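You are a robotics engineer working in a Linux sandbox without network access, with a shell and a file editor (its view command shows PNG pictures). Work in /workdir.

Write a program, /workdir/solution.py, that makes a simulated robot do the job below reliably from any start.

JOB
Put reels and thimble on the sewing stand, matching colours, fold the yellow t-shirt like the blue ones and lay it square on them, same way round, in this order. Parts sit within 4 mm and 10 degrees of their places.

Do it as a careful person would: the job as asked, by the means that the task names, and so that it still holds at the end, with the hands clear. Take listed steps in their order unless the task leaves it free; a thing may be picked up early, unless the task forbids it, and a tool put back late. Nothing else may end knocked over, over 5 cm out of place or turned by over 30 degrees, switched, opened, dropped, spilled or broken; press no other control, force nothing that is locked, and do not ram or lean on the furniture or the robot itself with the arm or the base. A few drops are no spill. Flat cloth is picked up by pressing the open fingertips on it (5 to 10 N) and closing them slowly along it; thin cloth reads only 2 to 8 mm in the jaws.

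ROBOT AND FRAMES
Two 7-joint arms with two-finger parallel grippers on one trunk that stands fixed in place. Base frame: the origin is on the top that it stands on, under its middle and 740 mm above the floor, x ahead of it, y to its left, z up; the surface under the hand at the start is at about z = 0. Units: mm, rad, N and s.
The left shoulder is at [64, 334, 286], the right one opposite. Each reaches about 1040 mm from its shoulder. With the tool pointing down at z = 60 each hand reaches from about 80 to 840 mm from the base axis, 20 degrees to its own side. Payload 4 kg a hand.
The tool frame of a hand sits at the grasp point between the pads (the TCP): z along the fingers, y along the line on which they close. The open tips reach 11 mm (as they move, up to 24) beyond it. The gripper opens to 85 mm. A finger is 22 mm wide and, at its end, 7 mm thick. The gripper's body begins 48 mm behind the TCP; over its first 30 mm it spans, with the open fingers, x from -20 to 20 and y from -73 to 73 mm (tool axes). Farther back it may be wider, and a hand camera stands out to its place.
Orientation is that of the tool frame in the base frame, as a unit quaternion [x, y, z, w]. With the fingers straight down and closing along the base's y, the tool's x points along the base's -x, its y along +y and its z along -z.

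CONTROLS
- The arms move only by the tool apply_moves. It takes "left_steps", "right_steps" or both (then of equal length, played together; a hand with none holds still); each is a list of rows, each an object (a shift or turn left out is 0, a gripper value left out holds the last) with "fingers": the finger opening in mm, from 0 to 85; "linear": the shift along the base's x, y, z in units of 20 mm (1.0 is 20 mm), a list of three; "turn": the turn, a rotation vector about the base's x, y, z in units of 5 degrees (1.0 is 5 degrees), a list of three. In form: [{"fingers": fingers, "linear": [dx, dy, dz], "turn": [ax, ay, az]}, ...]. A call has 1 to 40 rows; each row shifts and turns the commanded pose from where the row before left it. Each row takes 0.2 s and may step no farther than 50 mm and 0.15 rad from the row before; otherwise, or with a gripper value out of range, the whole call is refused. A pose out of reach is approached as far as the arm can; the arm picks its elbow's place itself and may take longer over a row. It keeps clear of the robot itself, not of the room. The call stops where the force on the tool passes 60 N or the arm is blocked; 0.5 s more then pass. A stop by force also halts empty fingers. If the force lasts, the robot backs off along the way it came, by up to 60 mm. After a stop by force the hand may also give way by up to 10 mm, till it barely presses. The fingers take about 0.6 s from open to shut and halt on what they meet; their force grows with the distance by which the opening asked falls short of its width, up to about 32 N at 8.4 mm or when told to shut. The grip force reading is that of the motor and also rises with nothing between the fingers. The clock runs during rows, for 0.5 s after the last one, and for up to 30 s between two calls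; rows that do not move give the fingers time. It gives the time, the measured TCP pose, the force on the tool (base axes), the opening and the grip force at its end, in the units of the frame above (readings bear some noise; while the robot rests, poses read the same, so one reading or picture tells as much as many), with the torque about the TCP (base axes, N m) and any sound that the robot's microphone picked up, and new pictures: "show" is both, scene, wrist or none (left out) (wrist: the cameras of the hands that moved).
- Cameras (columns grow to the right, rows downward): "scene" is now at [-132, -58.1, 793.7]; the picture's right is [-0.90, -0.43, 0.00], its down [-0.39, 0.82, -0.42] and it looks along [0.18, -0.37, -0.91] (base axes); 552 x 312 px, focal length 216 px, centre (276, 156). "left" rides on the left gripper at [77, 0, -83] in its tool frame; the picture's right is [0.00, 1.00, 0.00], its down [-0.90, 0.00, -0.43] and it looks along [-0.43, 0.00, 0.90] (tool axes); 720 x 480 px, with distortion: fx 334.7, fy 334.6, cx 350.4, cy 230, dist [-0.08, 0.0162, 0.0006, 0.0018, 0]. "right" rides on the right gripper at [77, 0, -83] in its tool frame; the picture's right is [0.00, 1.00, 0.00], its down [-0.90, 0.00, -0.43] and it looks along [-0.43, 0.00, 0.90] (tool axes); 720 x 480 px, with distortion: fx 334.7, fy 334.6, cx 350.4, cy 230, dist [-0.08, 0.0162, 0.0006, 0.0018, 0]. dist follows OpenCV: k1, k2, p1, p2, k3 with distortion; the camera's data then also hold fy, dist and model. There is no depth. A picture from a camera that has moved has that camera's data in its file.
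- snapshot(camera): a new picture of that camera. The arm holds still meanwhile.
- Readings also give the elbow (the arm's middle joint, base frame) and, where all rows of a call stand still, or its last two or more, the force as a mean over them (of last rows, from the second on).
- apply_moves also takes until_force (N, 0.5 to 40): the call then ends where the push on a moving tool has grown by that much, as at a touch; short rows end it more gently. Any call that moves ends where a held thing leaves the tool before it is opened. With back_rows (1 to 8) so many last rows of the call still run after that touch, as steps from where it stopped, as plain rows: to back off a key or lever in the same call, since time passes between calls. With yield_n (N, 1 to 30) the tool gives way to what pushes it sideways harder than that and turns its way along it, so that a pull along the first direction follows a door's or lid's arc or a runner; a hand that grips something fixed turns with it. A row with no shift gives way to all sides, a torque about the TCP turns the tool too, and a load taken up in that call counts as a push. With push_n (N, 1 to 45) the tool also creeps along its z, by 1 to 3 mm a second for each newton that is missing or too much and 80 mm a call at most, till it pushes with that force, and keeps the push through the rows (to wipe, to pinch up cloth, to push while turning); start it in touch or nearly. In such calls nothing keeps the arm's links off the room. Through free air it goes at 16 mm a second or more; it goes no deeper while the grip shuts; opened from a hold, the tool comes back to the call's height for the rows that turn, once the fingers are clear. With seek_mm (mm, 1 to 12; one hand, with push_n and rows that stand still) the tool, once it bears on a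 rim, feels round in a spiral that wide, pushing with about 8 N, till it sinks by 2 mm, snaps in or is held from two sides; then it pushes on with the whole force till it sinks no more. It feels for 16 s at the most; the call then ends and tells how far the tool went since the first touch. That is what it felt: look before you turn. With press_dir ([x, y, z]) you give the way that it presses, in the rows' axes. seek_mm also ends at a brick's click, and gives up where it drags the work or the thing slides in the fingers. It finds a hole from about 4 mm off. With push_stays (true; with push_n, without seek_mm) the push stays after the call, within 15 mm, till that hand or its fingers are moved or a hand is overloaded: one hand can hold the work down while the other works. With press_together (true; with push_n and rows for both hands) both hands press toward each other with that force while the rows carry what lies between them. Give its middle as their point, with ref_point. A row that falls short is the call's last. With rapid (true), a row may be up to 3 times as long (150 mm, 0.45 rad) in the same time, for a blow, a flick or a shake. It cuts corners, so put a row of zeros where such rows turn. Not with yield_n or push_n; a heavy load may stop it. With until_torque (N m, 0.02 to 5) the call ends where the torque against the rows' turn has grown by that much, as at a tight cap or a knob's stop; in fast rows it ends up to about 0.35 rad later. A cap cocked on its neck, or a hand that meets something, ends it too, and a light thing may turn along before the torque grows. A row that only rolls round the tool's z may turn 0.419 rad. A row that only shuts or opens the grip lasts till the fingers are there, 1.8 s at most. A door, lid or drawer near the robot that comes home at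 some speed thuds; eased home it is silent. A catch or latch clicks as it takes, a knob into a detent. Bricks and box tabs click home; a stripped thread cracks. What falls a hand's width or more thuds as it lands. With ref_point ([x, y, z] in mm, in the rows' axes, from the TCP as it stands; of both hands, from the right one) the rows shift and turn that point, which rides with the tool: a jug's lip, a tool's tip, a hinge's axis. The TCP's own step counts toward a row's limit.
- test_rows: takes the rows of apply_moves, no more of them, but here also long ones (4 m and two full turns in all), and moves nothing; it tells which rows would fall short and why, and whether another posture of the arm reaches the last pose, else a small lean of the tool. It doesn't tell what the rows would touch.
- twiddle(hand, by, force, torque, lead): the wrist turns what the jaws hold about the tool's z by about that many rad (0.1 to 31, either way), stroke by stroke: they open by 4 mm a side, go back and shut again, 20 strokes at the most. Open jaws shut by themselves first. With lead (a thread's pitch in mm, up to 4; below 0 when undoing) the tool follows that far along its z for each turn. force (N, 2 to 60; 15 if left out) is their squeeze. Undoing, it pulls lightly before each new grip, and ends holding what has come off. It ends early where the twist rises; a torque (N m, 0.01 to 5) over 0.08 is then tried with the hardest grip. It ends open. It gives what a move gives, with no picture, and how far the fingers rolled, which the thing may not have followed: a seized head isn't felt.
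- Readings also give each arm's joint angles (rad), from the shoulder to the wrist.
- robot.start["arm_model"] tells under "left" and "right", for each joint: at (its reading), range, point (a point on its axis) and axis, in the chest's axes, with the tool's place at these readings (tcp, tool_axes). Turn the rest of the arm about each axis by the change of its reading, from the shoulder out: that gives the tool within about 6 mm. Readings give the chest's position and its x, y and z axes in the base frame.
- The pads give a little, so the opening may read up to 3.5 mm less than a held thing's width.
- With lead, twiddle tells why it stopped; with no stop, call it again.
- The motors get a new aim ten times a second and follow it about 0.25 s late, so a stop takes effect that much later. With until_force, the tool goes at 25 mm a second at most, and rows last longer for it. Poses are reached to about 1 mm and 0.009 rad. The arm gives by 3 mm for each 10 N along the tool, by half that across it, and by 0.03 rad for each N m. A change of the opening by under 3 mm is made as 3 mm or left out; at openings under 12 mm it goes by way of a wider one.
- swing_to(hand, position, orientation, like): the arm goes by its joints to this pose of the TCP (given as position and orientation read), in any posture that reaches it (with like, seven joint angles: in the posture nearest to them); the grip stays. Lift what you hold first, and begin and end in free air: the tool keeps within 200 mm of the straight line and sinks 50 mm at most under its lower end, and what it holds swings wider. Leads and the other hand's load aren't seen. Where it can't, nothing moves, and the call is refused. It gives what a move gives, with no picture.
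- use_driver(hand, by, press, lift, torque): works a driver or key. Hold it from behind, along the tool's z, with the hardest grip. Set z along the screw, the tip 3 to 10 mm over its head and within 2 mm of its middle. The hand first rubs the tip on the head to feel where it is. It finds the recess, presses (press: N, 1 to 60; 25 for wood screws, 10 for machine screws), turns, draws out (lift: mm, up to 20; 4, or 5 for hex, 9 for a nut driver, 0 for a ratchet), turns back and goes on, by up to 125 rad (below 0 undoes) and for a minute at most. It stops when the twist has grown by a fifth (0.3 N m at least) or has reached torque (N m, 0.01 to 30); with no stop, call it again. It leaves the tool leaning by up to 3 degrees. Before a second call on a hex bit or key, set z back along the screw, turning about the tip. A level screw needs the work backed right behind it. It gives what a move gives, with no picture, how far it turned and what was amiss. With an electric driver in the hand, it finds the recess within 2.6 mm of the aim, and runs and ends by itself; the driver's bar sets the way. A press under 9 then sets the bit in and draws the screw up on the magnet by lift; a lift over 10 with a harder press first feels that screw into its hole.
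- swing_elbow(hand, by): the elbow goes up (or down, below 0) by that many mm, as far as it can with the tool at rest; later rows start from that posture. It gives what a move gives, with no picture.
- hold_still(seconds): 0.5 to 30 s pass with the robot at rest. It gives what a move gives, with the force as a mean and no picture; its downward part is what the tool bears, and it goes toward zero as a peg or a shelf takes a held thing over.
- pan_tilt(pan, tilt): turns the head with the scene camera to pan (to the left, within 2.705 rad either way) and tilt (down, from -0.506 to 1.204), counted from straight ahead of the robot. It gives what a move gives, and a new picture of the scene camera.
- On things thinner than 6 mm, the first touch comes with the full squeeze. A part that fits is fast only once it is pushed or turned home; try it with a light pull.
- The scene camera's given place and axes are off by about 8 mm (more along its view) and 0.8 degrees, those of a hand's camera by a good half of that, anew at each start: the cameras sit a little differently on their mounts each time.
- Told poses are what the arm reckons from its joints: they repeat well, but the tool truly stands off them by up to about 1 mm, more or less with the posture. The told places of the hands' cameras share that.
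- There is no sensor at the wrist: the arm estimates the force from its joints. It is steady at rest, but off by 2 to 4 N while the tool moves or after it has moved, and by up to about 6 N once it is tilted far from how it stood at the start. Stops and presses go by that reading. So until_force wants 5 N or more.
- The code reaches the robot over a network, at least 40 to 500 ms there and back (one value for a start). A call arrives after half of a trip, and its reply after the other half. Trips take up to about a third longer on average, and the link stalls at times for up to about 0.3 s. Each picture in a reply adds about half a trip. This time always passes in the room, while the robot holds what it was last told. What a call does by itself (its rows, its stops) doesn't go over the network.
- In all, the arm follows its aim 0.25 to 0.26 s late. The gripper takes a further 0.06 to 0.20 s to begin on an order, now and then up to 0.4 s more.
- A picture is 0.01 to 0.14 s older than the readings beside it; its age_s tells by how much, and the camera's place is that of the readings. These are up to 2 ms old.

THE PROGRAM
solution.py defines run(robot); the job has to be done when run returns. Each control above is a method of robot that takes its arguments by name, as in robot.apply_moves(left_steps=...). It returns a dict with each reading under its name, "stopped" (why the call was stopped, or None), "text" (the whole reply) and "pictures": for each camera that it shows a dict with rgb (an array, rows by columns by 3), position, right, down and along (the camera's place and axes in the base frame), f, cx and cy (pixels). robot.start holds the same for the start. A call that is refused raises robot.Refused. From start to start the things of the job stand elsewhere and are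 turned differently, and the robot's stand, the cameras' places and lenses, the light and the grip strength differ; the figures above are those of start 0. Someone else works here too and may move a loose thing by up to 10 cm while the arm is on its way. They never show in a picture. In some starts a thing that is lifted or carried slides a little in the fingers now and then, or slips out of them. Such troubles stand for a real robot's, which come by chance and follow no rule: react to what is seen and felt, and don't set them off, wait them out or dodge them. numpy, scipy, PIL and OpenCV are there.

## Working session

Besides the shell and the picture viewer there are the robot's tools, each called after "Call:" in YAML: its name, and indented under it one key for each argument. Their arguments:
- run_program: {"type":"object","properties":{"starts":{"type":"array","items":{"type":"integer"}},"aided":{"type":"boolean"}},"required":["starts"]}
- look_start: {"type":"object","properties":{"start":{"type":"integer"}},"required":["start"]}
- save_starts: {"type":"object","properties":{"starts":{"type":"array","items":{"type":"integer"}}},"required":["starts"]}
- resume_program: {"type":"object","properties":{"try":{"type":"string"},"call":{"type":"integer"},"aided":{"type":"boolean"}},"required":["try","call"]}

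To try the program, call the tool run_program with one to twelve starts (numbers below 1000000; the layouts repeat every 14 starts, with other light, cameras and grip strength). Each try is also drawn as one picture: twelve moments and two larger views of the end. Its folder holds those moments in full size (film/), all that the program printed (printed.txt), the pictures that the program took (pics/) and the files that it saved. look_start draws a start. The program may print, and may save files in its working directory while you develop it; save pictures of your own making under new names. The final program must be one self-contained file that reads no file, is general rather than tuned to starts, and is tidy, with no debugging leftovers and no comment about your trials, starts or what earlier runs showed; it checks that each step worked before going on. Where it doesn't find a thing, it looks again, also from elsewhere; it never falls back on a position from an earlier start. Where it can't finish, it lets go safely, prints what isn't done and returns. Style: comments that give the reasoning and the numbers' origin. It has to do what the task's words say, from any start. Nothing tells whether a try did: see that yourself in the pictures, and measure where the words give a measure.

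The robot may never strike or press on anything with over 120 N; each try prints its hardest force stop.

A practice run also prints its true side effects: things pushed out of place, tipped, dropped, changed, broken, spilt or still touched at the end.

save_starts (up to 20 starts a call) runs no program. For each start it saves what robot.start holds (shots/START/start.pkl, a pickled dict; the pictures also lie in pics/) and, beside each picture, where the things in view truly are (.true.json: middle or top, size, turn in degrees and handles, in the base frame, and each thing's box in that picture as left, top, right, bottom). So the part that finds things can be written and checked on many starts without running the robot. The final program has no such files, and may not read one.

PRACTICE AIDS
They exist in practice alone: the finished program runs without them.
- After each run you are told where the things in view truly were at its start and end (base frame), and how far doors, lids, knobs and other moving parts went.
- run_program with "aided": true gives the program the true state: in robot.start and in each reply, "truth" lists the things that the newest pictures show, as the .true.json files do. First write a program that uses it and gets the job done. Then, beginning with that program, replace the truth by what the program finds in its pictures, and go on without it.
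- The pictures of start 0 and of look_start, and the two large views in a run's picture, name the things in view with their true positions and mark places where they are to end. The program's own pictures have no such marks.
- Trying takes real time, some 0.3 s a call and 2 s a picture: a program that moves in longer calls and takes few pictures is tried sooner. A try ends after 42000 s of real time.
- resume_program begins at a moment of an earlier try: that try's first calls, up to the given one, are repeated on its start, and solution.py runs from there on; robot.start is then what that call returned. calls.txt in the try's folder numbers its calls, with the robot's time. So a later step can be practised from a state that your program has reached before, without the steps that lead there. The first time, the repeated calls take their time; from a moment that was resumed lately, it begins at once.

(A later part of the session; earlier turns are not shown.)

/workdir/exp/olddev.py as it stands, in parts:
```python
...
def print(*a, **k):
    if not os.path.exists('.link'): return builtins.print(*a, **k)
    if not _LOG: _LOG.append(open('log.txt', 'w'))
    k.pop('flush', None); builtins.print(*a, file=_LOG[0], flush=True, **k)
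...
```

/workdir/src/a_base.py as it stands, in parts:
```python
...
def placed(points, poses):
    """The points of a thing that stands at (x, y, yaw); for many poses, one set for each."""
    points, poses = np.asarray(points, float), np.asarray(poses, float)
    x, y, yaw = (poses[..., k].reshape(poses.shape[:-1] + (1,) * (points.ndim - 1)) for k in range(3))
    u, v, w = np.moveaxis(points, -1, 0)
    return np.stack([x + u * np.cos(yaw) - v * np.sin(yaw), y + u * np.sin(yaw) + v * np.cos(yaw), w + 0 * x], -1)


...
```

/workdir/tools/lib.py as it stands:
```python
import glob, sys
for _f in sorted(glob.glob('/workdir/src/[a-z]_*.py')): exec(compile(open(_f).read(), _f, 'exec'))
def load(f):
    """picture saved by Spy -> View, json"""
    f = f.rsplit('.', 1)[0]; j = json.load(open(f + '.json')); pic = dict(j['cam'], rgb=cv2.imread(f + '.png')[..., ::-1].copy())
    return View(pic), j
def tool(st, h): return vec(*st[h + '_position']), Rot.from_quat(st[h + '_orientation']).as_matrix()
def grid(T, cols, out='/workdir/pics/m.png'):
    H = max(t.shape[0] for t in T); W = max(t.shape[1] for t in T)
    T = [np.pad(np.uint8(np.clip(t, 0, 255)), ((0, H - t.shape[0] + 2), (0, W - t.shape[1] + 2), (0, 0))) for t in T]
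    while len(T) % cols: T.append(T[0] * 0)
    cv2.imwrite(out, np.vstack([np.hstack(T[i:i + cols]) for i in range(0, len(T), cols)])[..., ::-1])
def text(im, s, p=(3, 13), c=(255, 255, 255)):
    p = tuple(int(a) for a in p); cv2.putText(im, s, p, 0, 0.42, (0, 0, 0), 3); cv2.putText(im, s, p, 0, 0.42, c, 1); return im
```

```bash
cd /workdir && ls runs/010_start6 | sed 's/.json//; s/.png//' | uniq | tr '\n' ' '; COLS=6 CELL=2.1 HALF=270,300 python3 tools/ortho.py 010 diag
```

```text
calls.txt film log.txt pics printed.txt solution.py v001_scene_run v002_right_trail v003_left_trail v004_scene_diag v005_scene_diag v006_left_diag v007_right_diag v008_scene_side v009_scene_side v010_left_flap1 v011_right_flap1 v012_left_flap2 v013_right_flap2 v014_left_half v015_right_half v016_scene_carry v017_scene_carry v018_left_end 
```

View /workdir/pics/m.png

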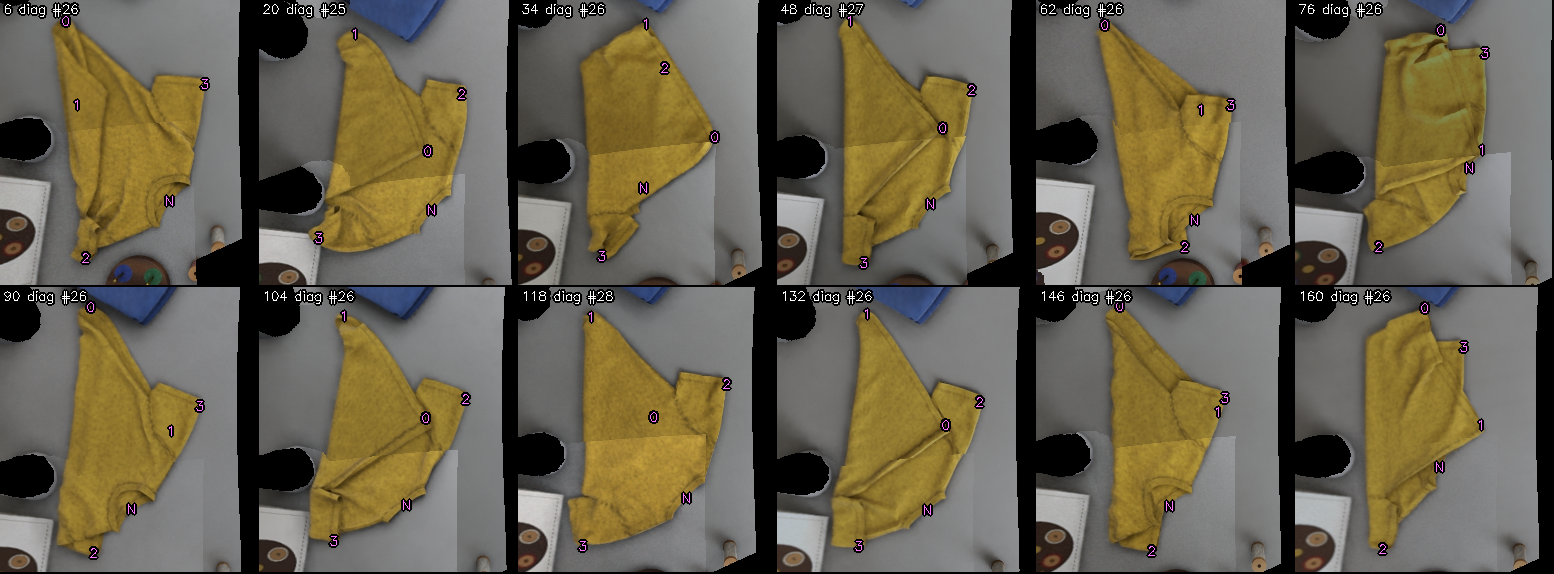

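```bash
cd /workdir && cat > /tmp/w.py <<'E'
exec(open('/workdir/tools/lib.py').read())
W=pickle.load(open('/workdir/tools/worlds.pkl','rb')); print({k:(type(v).__name__, list(v) if isinstance(v,dict) else '') for k,v in W[0].items()})
T=[]
for s,w in sorted(W.items()):
    im=np.full((470,260,3),40,np.uint8); P=lambda p:(int((p[0]+370)/4),int((940-p[1])/4))
    cv2.rectangle(im,P(w['edges'][0]),P(w['edges'][1]),(150,150,150),-1); cv2.rectangle(im,P(w['walls'][0]),P(w['walls'][1]),(255,0,0),1)
    for c,r in(((0,0),35),((35,0),45),((60,330),55),((60,-330),55)): cv2.circle(im,P(c),r//4,(0,0,0),-1)
    for c in((60,330),(60,-330)): cv2.circle(im,P(c),243//4,(90,90,90),1)
    for c in w['things'].get('leaflet',[]): cv2.circle(im,P(c),int(c[2]/4),(255,255,255),1)
    t=w['truth']; cv2.circle(im,P(t['sewing stand']['centre']),16,(120,70,30),-1); cv2.circle(im,P(t['yellow t-shirt']['centre']),22,(200,180,0),1)
    p=t['folded blue t-shirt']; cv2.fillConvexPoly(im,np.int32([P(q) for q in placed([(-94,-114,0),(94,-114,0),(94,114,0),(0,100,0),(-94,114,0)],(*p['centre'][:2],np.radians(p['yaw'])))]),(40,60,200))
    cv2.circle(im,P(placed((0,95,0),(*p['centre'][:2],np.radians(p['yaw'])))),4,(255,255,255),-1)
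    T.append(text(im,str(s)))
grid(T,6)
E
python3 /tmp/w.py
```

```text
{'edges': ('ndarray', ''), 'walls': ('ndarray', ''), 'things': ('dict', ['leaflet', 'pile', 'shirt', 'stand']), 'truth': ('dict', ['sewing stand', 'green thread reel', 'blue thread reel', 'red thread reel', 'white thread reel', 'brass thimble', 'yellow t-shirt', 'leaflet', 'folded blue t-shirt'])}Traceback (most recent call last):
  File "/tmp/w.py", line 11, in <module>
    p=t['folded blue t-shirt']; cv2.fillConvexPoly(im,np.int32([P(q) for q in placed([(-94,-114,0),(94,-114,0),(94,114,0),(0,100,0),(-94,114,0)],(*p['centre'][:2],np.radians(p['yaw'])))]),(40,60,200))
      ~^^^^^^^^^^^^^^^^^^^^^^^
KeyError: 'folded blue t-shirt'
```

View /workdir/pics/m.png

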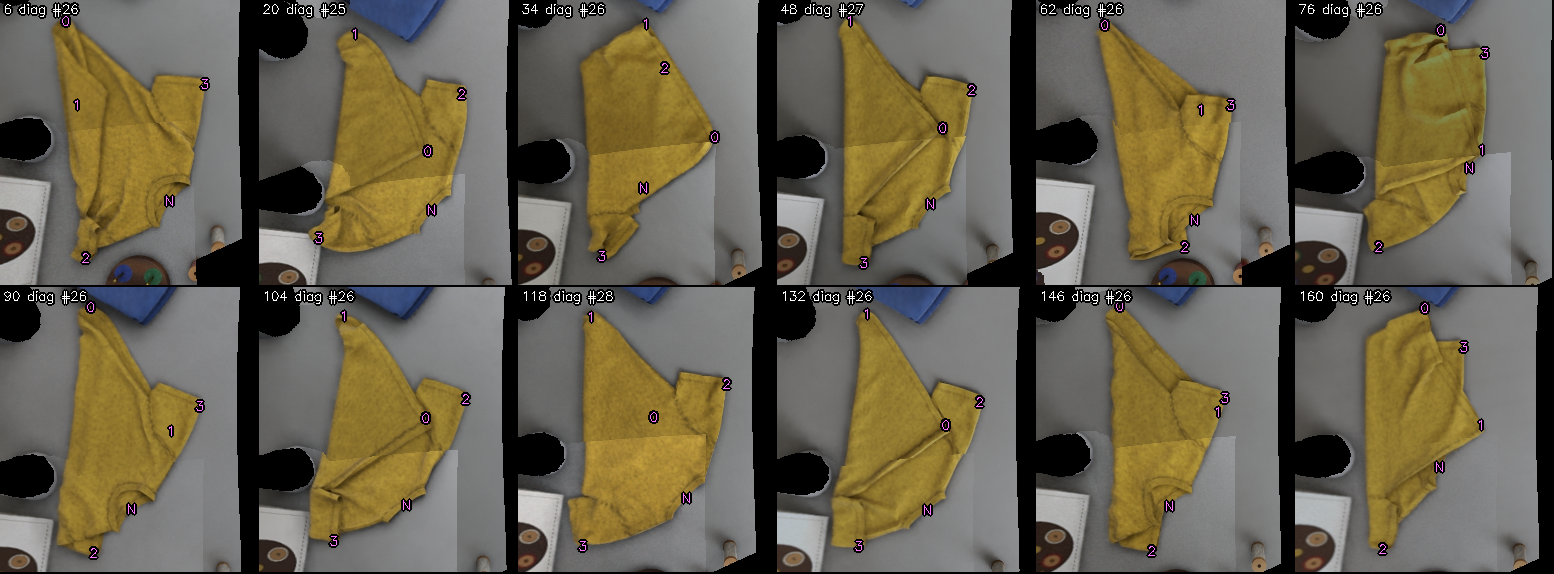

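```bash
cd /workdir && wc -l src/*.py exp/*.py tools/*.py && cat src/a_base.py src/b_motion.py
```

```text
    99 src/a_base.py
   356 src/b_motion.py
   220 src/c_camera.py
   288 src/d_find.py
    75 src/e_scene.py
   302 src/f_parts.py
    50 src/z_dev.py
    20 exp/common.py
    19 exp/e1.py
    20 exp/e2.py
    42 exp/e3.py
    36 exp/e4.py
    50 exp/e5.py
    52 exp/e6.py
   148 exp/e7.py
   149 exp/e8.py
   142 exp/olddev.py
    44 exp/r1.py
    27 exp/r2.py
    14 exp/s1.py
     4 tools/dry.py
    61 tools/fake.py
    14 tools/lib.py
    23 tools/mont.py
    54 tools/ortho.py
  2309 total
from collections import namedtuple
from contextlib import suppress
from copy import copy

import cv2
import numpy as np
from scipy import ndimage
from scipy.optimize import least_squares, linear_sum_assignment
from scipy.spatial import cKDTree
from scipy.spatial.transform import Rotation as Rot

HANDS = ("left", "right")
OTHER = {"left": "right", "right": "left"}
SIDE = {"left": 1, "right": -1}
X, Y, UP = np.eye(3)


class Trouble(Exception):
    """A step did not work out; the caller looks again and starts it anew."""


# ---------------------------------------------------------------- geometry

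def vec(*values):
    return np.array(values, float)


def norm(v):
    return np.linalg.norm(v, axis=-1)


def unit(v):
    v = np.asarray(v, float)
    return v / (norm(v)[..., None] + 1e-12)


def at(p, z=0.0):
    """The point over or under p at height z."""
    return vec(p[0], p[1], z)


def wrap(angle):
    return (angle + np.pi) % (2 * np.pi) - np.pi


def bearing(v):
    return np.arctan2(v[1], v[0])


def toward(angle):
    return vec(np.cos(angle), np.sin(angle), 0)


def pointing(yaw, pitch):
    return np.stack([np.cos(yaw) * np.cos(pitch), np.sin(yaw) * np.cos(pitch), np.sin(pitch)], -1)


def turn(axis, angle):
    return Rot.from_rotvec(unit(axis) * angle).as_matrix()


def turn_between(first, second):
    """Rotation vector, in base axes, that takes one orientation to another."""
    return Rot.from_matrix(second @ first.T).as_rotvec()


def tool_axes(fingers, camera):
    """Orientation with the fingers along one direction and the camera to the side of another."""
    z = unit(fingers)
    x = unit(camera - z * (z @ camera))
    return np.stack([x, np.cross(z, x), z], 1)


def ring(radius, z=0.0, count=12):
    angles = np.arange(count) * 2 * np.pi / count
    return np.stack([radius * np.cos(angles), radius * np.sin(angles), np.full(count, z, float)], 1)


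def combinations(*ranges):
    """One row for each way to take a value from every range."""
    return np.stack(np.meshgrid(*ranges, indexing="ij"), -1).reshape(-1, len(ranges)).astype(float)


def placed(points, poses):
    """The points of a thing that stands at (x, y, yaw); for many poses, one set for each."""
    points, poses = np.asarray(points, float), np.asarray(poses, float)
    x, y, yaw = (poses[..., k].reshape(poses.shape[:-1] + (1,) * (points.ndim - 1)) for k in range(3))
    u, v, w = np.moveaxis(points, -1, 0)
    return np.stack([x + u * np.cos(yaw) - v * np.sin(yaw), y + u * np.sin(yaw) + v * np.cos(yaw), w + 0 * x], -1)


def climb(score, start, spans, rounds=4):
    """The best of ever finer grids about `start`, and its score."""
    steps = combinations(*[(0, -0.5, 0.5, -1, 1) if span else (0,) for span in spans]) * spans
    for k in range(rounds):
        trials = start + steps * 0.45 ** k
        values = score(trials)
        start = trials[values.argmax()]
    return start, values.max()


# ---------------------------------------------------------------- the arms

TIP = 24.0          # shut fingertips reach this far beyond the TCP (data sheet)
BITE = 17.0         # pinched cloth sits this far beyond the TCP, just inside the tips

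# A waypoint: the point `reach` mm along the fingers goes to p.  R is the wished
# orientation; `firm` weighs it about the tool's x, y and z, so that a hand that
# is far out or close to its own base may lean where the step allows it.
Key = namedtuple("Key", "p R fingers firm reach", defaults=(None, None, (1, 1, 1), 0.0))
EXACT = (40, 40, 40)


def finger_reach(opening):
    """How far the tips stand beyond the TCP: they swing on an arc, from 24 mm shut to 11 mm open."""
    return TIP - 13.0 * (opening / 85.0) ** 2.5


class Arm:
    """Kinematics from robot.start["arm_model"], with balls for the arm's bulk."""

    # (link, height in the upright arm above the shoulder, radius), sized from pictures of the arm
    LINK_BALLS = ((1, 105, 50), (1, 210, 48), (2, 315, 48), (2, 421, 58),
                  (3, 525, 46), (3, 630, 42), (4, 735, 48), (5, 810, 42))
    # (x, y, z in the tool frame, radius): flange, its sensor head, gripper body,
    # knuckles, hand camera and, last, the fingers
    TOOL_BALLS = ((0, 0, -165, 44), (55, 25, -165, 24), (55, -25, -165, 24), (-35, 0, -125, 30),
                  (0, 0, -100, 42), (0, 42, -62, 24), (0, -42, -62, 24), (82, 0, -93, 28),
                  (0, 0, -25, 24), (0, 0, 8, 15))

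    def __init__(self, hand, model, chest):
        self.side = SIDE[hand]
        self.limits = np.array(model["range"], float)
        self.rest = np.array(model["at"], float)
        self.points = np.array(model["point"]) + chest
        self.cross = np.array([np.cross(np.eye(3), a) for a in unit(model["axis"])])
        self.tcp = np.array(model["tcp"]) + chest
        self.axes = Rot.from_matrix(np.array(model["tool_axes"]).T).as_matrix()
        self.shoulder = at(self.points[0], self.points[1, 2])
        R, t = (a[0] for a in self._links(np.zeros((1, 7))))
        self.link = np.array([b[0] for b in self.LINK_BALLS] + [6] * len(self.TOOL_BALLS))
        self.radius = np.array([b[-1] for b in self.LINK_BALLS + self.TOOL_BALLS], float)
        self.centres = np.array([R[k].T @ (self.shoulder + h * UP - t[k]) for k, h, _ in self.LINK_BALLS]
                                + [self.tcp + self.axes @ b[:3] for b in self.TOOL_BALLS])

    def _links(self, Q):
        angle = (Q - self.rest)[:, :, None, None]
        R = np.eye(3) + np.sin(angle) * self.cross + (1 - np.cos(angle)) * (self.cross @ self.cross)
        t = self.points[..., None] - R @ self.points[..., None]
        for k in range(1, 7):
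            t[:, k] = R[:, k - 1] @ t[:, k] + t[:, k - 1]
            R[:, k] = R[:, k - 1] @ R[:, k]
        return R, t[..., 0]

    def poses(self, Q):
        """TCP, tool axes and ball centres for each row of joint angles."""
        R, t = self._links(Q)
        balls = (R[:, self.link] @ self.centres[..., None])[..., 0] + t[:, self.link]
        return R[:, 6] @ self.tcp + t[:, 6], R[:, 6] @ self.axes, balls

    def pose(self, q):
        return tuple(a[0] for a in self.poses(q[None]))

    def elbow_up(self, tcp, R):
        """Closed-form posture with the elbow on top; it ignores the links' 12 mm offsets."""
        upper, fore, hand = (norm(a - b) for a, b in ((self.points[3], self.points[1]),
                                                      (self.points[5], self.points[3]),
                                                      (self.tcp, self.points[5])))
        wrist = tcp - hand * R[:, 2] - self.shoulder
        bend = np.arccos(np.clip((wrist @ wrist - upper ** 2 - fore ** 2) / (2 * upper * fore), -0.8, 0.9))
        lift = (np.arctan2(norm(wrist[:2]), wrist[2])
                - np.arctan2(fore * np.sin(bend), upper + fore * np.cos(bend)))
        W = turn(Y, -lift - bend) @ turn(UP, -bearing(wrist)) @ R * (-1, -1, 1)
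        q = vec(-self.side * bearing(wrist), lift, 0, bend, self.side * np.arctan2(W[1, 2], W[0, 2]),
                np.arccos(np.clip(W[2, 2], -1, 1)), self.side * np.arctan2(W[2, 1], -W[2, 0]))
        return np.clip(q, *self.limits.T)


class Room:
    """What the arms keep off: the top, upright cylinders on it, and walls."""

    def __init__(self, arms):
        # x, y, radius, height: the head's mast with its bracket, and the arms' feet
        self.fixed = [(0, 0, 35, 900), (35, 0, 45, 120)] + [(*a.shoulder[:2], 55, 340) for a in arms]
        self.things = {}
        self.low, self.high = vec(-2000, -2000), vec(2000, 2000)

    def gap(self, points):
        posts = np.array(self.fixed + [c for group in self.things.values() for c in group], float)
        out = norm(points[..., None, :2] - posts[:, :2]) - posts[:, 2]
        over = points[..., None, 2] - posts[:, 3]
        gap = np.hypot(np.maximum(out, 0), np.maximum(over, 0)) + np.minimum(np.maximum(out, over), 0)
        walls = np.minimum(points[..., :2] - self.low, self.high - points[..., :2])
        return np.minimum(gap.min(-1), walls.min(-1))


class Body:
    """The robot's newest readings, and moves through waypoints for one hand or both."""

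    CLEARANCE = 14.0
    # Kept from each joint's ends, because the robot places the elbow a little
    # differently from this model.  The upper arm stays off the vertical, the
    # elbow off the stretched arm, and the wrist bends one way only.
    SPARE = np.array([(0.3, 0.3), (2.42, 0.3), (0.5, 0.5), (0.35, 0.1), (0.3, 0.3), (2.4, 0.1), (0.2, 0.2)])

    def __init__(self, robot):
        self.robot = robot
        self.state = dict(robot.start)
        chest = vec(*self.state["chest position"])
        self.arm = {h: Arm(h, self.state["arm_model"][h], chest) for h in HANDS}
        self.room = Room(self.arm.values())
        self.jammed = set()

    def call(self, control, **arguments):
        reply = getattr(self.robot, control)(**arguments)
        self.state.update(reply)
        return reply

    def position(self, hand, reach=0.0):
        return vec(*self.state[hand + "_position"]) + reach * self.axes(hand)[:, 2]

    def axes(self, hand):
        return Rot.from_quat(self.state[hand + "_orientation"]).as_matrix()

    def joints(self, hand):
        return vec(*self.state[hand + "_joint angles"])

    def opening(self, hand):
        return self.state[hand + "_grip_width"]

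    def force(self, hand):
        return vec(*self.state[hand + "_ft_force"])

    def _strain(self, hand, Q, key, other):
        """Weighted misfits of the postures Q for a waypoint; `other` holds the other arm's balls."""
        arm = self.arm[hand]
        tcp, R, balls = arm.poses(Q)
        twist = Rot.from_matrix(key.R.T @ R).as_rotvec()
        low, high = arm.limits[:, 0] + self.SPARE[:, 0], arm.limits[:, 1] - self.SPARE[:, 1]
        gap = self.room.gap(balls)
        gap[:, :-2] = np.minimum(gap[:, :-2], balls[:, :-2, 2] + 6)
        gap[:, [0, -2, -1]] = np.inf  # the arm is joined to its foot, and the fingers are meant to touch
        tool = slice(len(arm.LINK_BALLS), None)
        own = norm(balls[:, tool, None] - balls[:, None, :3]) - arm.radius[:3]
        gap[:, tool] = np.minimum(gap[:, tool], own.min(-1))
        crowding = [np.maximum(self.CLEARANCE + arm.radius - gap, 0)]
        if other is not None:
            apart = (norm(balls[:, :, None] - other) - arm.radius).min(-1)
            crowding.append(np.maximum(self.CLEARANCE + 10 + arm.radius - apart, 0))
        return np.hstack([0.5 * (tcp + key.reach * R[:, :, 2] - key.p), twist * key.firm,
                          30 * (np.maximum(Q - high, 0) + np.minimum(Q - low, 0)),
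                          1.5 * Q[:, 2:3] * (0.25 + np.abs(np.sin(Q[:, 1:2]))), 0.12 * np.hstack(crowding)])

    def _settle(self, hand, q, key, other, rounds):
        """Damped Gauss-Newton steps on the strain; gives the posture and its cost."""
        probe = np.vstack([np.zeros(7), 1e-4 * np.eye(7)])
        shares = vec(0, 0.1, 0.3, 0.6, 1)[:, None]
        for _ in range(rounds):
            strain = self._strain(hand, q + probe, key, other)
            slope = (strain[1:] - strain[0]) / 1e-4
            step = -np.linalg.solve(slope @ slope.T + 0.02 * np.eye(7), slope @ strain[0])
            trials = q + shares * step * min(1, 0.4 / (np.abs(step).max() + 1e-9))
            # The position weighs so much that each trial is first pulled back onto it.
            tcp, R, _ = self.arm[hand].poses(trials)
            aim = strain[0, :3] + (trials - q) @ slope[:, :3]
            trials += (aim - 0.5 * (tcp + key.reach * R[:, :, 2] - key.p)) @ np.linalg.pinv(slope[:, :3], 0.02)
            costs = (self._strain(hand, trials, key, other) ** 2).sum(1)
            q, cost = trials[costs.argmin()], costs.min()
            if costs[0] - cost < 1e-4:
                break
        return q, cost

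    def posture(self, hand, key, near=None, other=None, rounds=20):
        """The best posture for a waypoint and its cost: about the square of the lean it needs, in rad."""
        seeds = [self.arm[hand].elbow_up(key.p - key.reach * key.R[:, 2], key.R)]
        if near is not None and np.abs(near - seeds[0]).max() > 0.7:
            seeds.append(near)
        found = [self._settle(hand, q, key, other, rounds) for q in seeds]
        travel = [0 if near is None else 0.01 * norm(q - near) ** 2 for q, _ in found]
        return found[np.argmin([cost + way for (_, cost), way in zip(found, travel)])]

    def balls(self, hand, q=None):
        return self.arm[hand].pose(self.joints(hand) if q is None else q)[2]

    def _postures(self, starts, keys):
        """Postures of both arms at a waypoint for each hand that moves, and what they cost."""
        ends, costs = dict(starts), {}
        for h in keys:
            ends[h] = self.posture(h, keys[h], starts[h])[0]
        for h in list(keys) * len(keys):
            ends[h], costs[h] = self._settle(h, ends[h], keys[h], self.balls(OTHER[h], ends[OTHER[h]]), 6)
        return ends, sum(costs.values())

    def effort(self, ways):
        """How awkward a plan is.  Beyond its first waypoint the wrist must not have to unwind."""
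        postures, total = {h: self.joints(h) for h in HANDS}, 0.0
        for index, keys in enumerate(zip(*ways.values())):
            ends, cost = self._postures(postures, dict(zip(ways, keys)))
            travel = max(np.abs(ends[h] - postures[h]).max() for h in ways)
            total += cost + 0.01 * travel ** 2 + 50 * (index > 0 and travel > np.pi)
            total += 0.003 * sum(ends[h][6] ** 2 for h in ways)
            postures = ends
        return total

    def _leg(self, starts, keys, step):
        """Postures, row by row, on the straight way from the postures `starts` to a waypoint for each hand."""
        ends = self._postures(starts, keys)[0]
        ways, count = {}, 1
        for h, key in keys.items():
            tcp, R, _ = self.arm[h].pose(starts[h])
            p, spin = tcp + key.reach * R[:, 2], turn_between(R, self.arm[h].pose(ends[h])[1])
            # The shortest turn may run the wrist into its stop; then the joints show the way.
            halfway = self.arm[h].pose((starts[h] + ends[h]) / 2)[1]
            by_joints = norm(turn_between(turn(spin, norm(spin) / 2) @ R, halfway)) > 0.5
            ways[h] = p, R, spin, by_joints
            angle = np.abs(ends[h] - starts[h]).max() if by_joints else norm(spin)
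            count = int(max(count, np.ceil(norm(key.p - p) / step), np.ceil(angle / 0.13)))
        now, track = dict(starts), []
        for share in np.arange(1, count + 1) / count:
            for h, (p, R, spin, by_joints) in ways.items():
                wish = (self.arm[h].pose(starts[h] + share * (ends[h] - starts[h]))[1] if by_joints
                        else turn(spin, share * norm(spin)) @ R)
                key = keys[h]._replace(p=p + share * (keys[h].p - p), R=wish, firm=np.maximum(keys[h].firm, 3))
                now[h] = self._settle(h, now[h] + (ends[h] - starts[h]) / count, key,
                                      self.balls(OTHER[h], now[OTHER[h]]), 3)[0]
            track.append(dict(now))
        return track

    def rows(self, ways, step=45.0):
        """Rows for apply_moves that take each hand through its list of waypoints."""
        postures = {h: self.joints(h) for h in HANDS}
        last = {h: (self.position(h), self.axes(h)) for h in ways}
        rows = {h: [] for h in ways}
        for keys in zip(*ways.values()):
            keys = {h: k if k.R is not None else k._replace(R=last[h][1]) for h, k in zip(ways, keys)}
            origin = {h: last[h][0] + k.reach * last[h][1][:, 2] for h, k in keys.items()}
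            track = self._leg(postures, keys, step)
            for index, postures in enumerate(track):
                steps = {}
                for h, key in keys.items():
                    R = self.arm[h].pose(postures[h])[1]
                    if index == len(track) - 1 and norm(turn_between(R, key.R)) < 0.01:
                        R = key.R
                    tcp = origin[h] + (index + 1) / len(track) * (key.p - origin[h]) - key.reach * R[:, 2]
                    steps[h] = tcp - last[h][0], turn_between(last[h][1], R)
                    last[h] = tcp, R
                # A row may step 50 mm and 0.15 rad, in units of 20 mm and 5 degrees.
                parts = int(max(max(norm(s) / 49.5, norm(w) / 0.149) for s, w in steps.values())) + 1
                for h, (shift, spin) in steps.items():
                    row = {"linear": (shift / parts / 20).tolist(), "turn": (np.degrees(spin) / parts / 5).tolist()}
                    if keys[h].fingers is not None:
                        row["fingers"] = float(keys[h].fingers)
                    rows[h] += [row] * parts
        return rows

    def play(self, rows, show="none", **options):
        """Runs rows, at most 40 or about 70 degrees of turning to a call; a stop not asked for is a trouble."""
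        count = len(next(iter(rows.values())))
        turning = max(sum(norm(row.get("turn", [0])) for row in r) for r in rows.values())
        for some in np.array_split(np.arange(count), max(-(-count // 40), round(turning / 14))):
            for hand in rows if turning > 1 else ():
                self.raise_elbow(hand)
            reply = self.call("apply_moves", **{h + "_steps": [r[k] for k in some] for h, r in rows.items()},
                              show=show if some[-1] == count - 1 else "none", **options)
            if reply["stopped"]:
                self.jammed.update(h for h in rows if "blocked" in reply["stopped"])
                if "until_force" not in options and "push_n" not in options:
                    raise Trouble(reply["stopped"])
                break
        return reply

    def raise_elbow(self, hand):
        """Turns of the tool swing the elbow sideways, while the plans count on it being within 10 cm of the top."""
        q = self.joints(hand)
        if abs(q[2]) * (0.25 + abs(np.sin(q[1]))) > 0.42:
            self.call("swing_elbow", hand=hand, by=150)

    def move(self, ways, step=45.0, **options):
        ways = {h: [way] if isinstance(way, Key) else way for h, way in ways.items()}
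        reply = self.play(self.rows(ways, step), **options)
        for h, way in ways.items():
            if not reply["stopped"] and norm(self.position(h, way[-1].reach) - way[-1].p) > 25:
                self.jammed.add(h)
                raise Trouble(f"the {h} hand did not get where it should")
        return reply

    def _snags(self, hand, way):
        """How deep the arm would cut into a margin of 6 mm around anything, row by row."""
        arm, postures, depths = self.arm[hand], {h: self.joints(h) for h in HANDS}, []
        other = self.balls(OTHER[hand])
        for key in way:
            for postures in self._leg(postures, {hand: key}, 45.0):
                balls = self.balls(hand, postures[hand])
                gap = np.minimum(self.room.gap(balls), (norm(balls[:, None] - other) - arm.radius).min(1))
                # The robot's own guard stops a hand some 35 mm sooner at the foot of its arm.
                foot = norm(balls[:, :2] - arm.shoulder[:2]) - 90 + np.maximum(balls[:, 2] - 340, 0)
                gap[len(arm.LINK_BALLS):] = np.minimum(gap, foot)[len(arm.LINK_BALLS):]
                depths.append(np.maximum(arm.radius + 6 - gap, 0)[1:].max())
        return depths

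    def travel(self, hand, *keys, **options):
        """A move that goes round whatever stands in the straight way to its first waypoint."""
        here, goal = self.position(hand), keys[0].p
        halfway = self.arm[hand].pose((self.joints(hand) + self.posture(hand, keys[0])[0]) / 2)
        aside, best = unit(np.cross(UP, goal - here)), ([], self._snags(hand, keys[:1]))
        vias = [at(halfway[0], max(here[2], goal[2])), at(halfway[0], 380)]
        for via in vias + [(here + goal) / 2 + d * aside + 40 * UP for d in (110, -110, 240, -240)]:
            if any(best[1]):
                detour = [Key(via, halfway[1], keys[0].fingers)]
                best = min(best, (detour, self._snags(hand, detour + [keys[0]])), key=lambda way: sum(way[1]))
        if max(best[1]) > max(best[1][0], min(best[1][-1], 35), 16):  # the balls are 10 mm bulkier than the arm
            raise Trouble(f"there is no free way for the {hand} hand")
        return self.move({hand: best[0] + list(keys)}, **options)

    def rest(self, hand, outward=0.1, reach=450, height=380):
        way = toward(SIDE[hand] * outward)
        return Key(at(self.arm[hand].shoulder + reach * way, height), tool_axes(-UP, way))

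    def make_way(self, hand, keys):
        """Takes the other arm out of the room that this one needs at these waypoints."""
        other, radius = OTHER[hand], self.arm[hand].radius
        needed = np.array([self.balls(hand, self.posture(hand, key)[0]) for key in keys])

        def gap(q):
            return (norm(needed[:, :, None] - self.balls(other, q)) - radius - radius[:, None]).min()

        if gap(None) < 110:
            rests = [self.rest(other, a, *place) for a in (-0.3, 0.1, 0.5, 0.9) for place in ((300, 450), (450, 380))]
            costs = [cost + max(130 - gap(q), 0) / 100 + 0.01 * norm(q - self.joints(other))
                     for q, cost in (self.posture(other, rest, other=self.balls(hand)) for rest in rests)]
            self.travel(other, rests[np.argmin(costs)])

    def unjam(self):
        """Brings an arm that rows could not move on back to rest by its joints."""
        while self.jammed:
            hand = self.jammed.pop()
            rest = self.rest(hand)
            for _ in range(3):
                away = 25 * unit(at(self.position(hand) - self.arm[hand].shoulder)) + 35 * UP
                self.call("apply_moves", **{hand + "_steps": [{"linear": (away / 20).tolist()}] * 2})
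                with suppress(self.robot.Refused):
                    self.call("swing_to", hand=hand, position=rest.p.tolist(), like=self.posture(hand, rest)[0].tolist(),
                              orientation=Rot.from_matrix(rest.R).as_quat().tolist())
                    break

    def shift(self, shifts, step=45.0, fingers=None, **options):
        """A straight move of each hand by its own vector, without a turn."""
        count = int(max(norm(s) for s in shifts.values()) / step) + 1
        grip = {} if fingers is None else {"fingers": float(fingers)}
        return self.play({h: [{"linear": (s / count / 20).tolist(), **grip}] * count
                          for h, s in shifts.items()}, **options)

    def grip(self, hands, *openings):
        """Takes the fingers through the openings given, a row for each."""
        return self.play({h: [{"fingers": float(w)} for w in openings] for h in hands})
```

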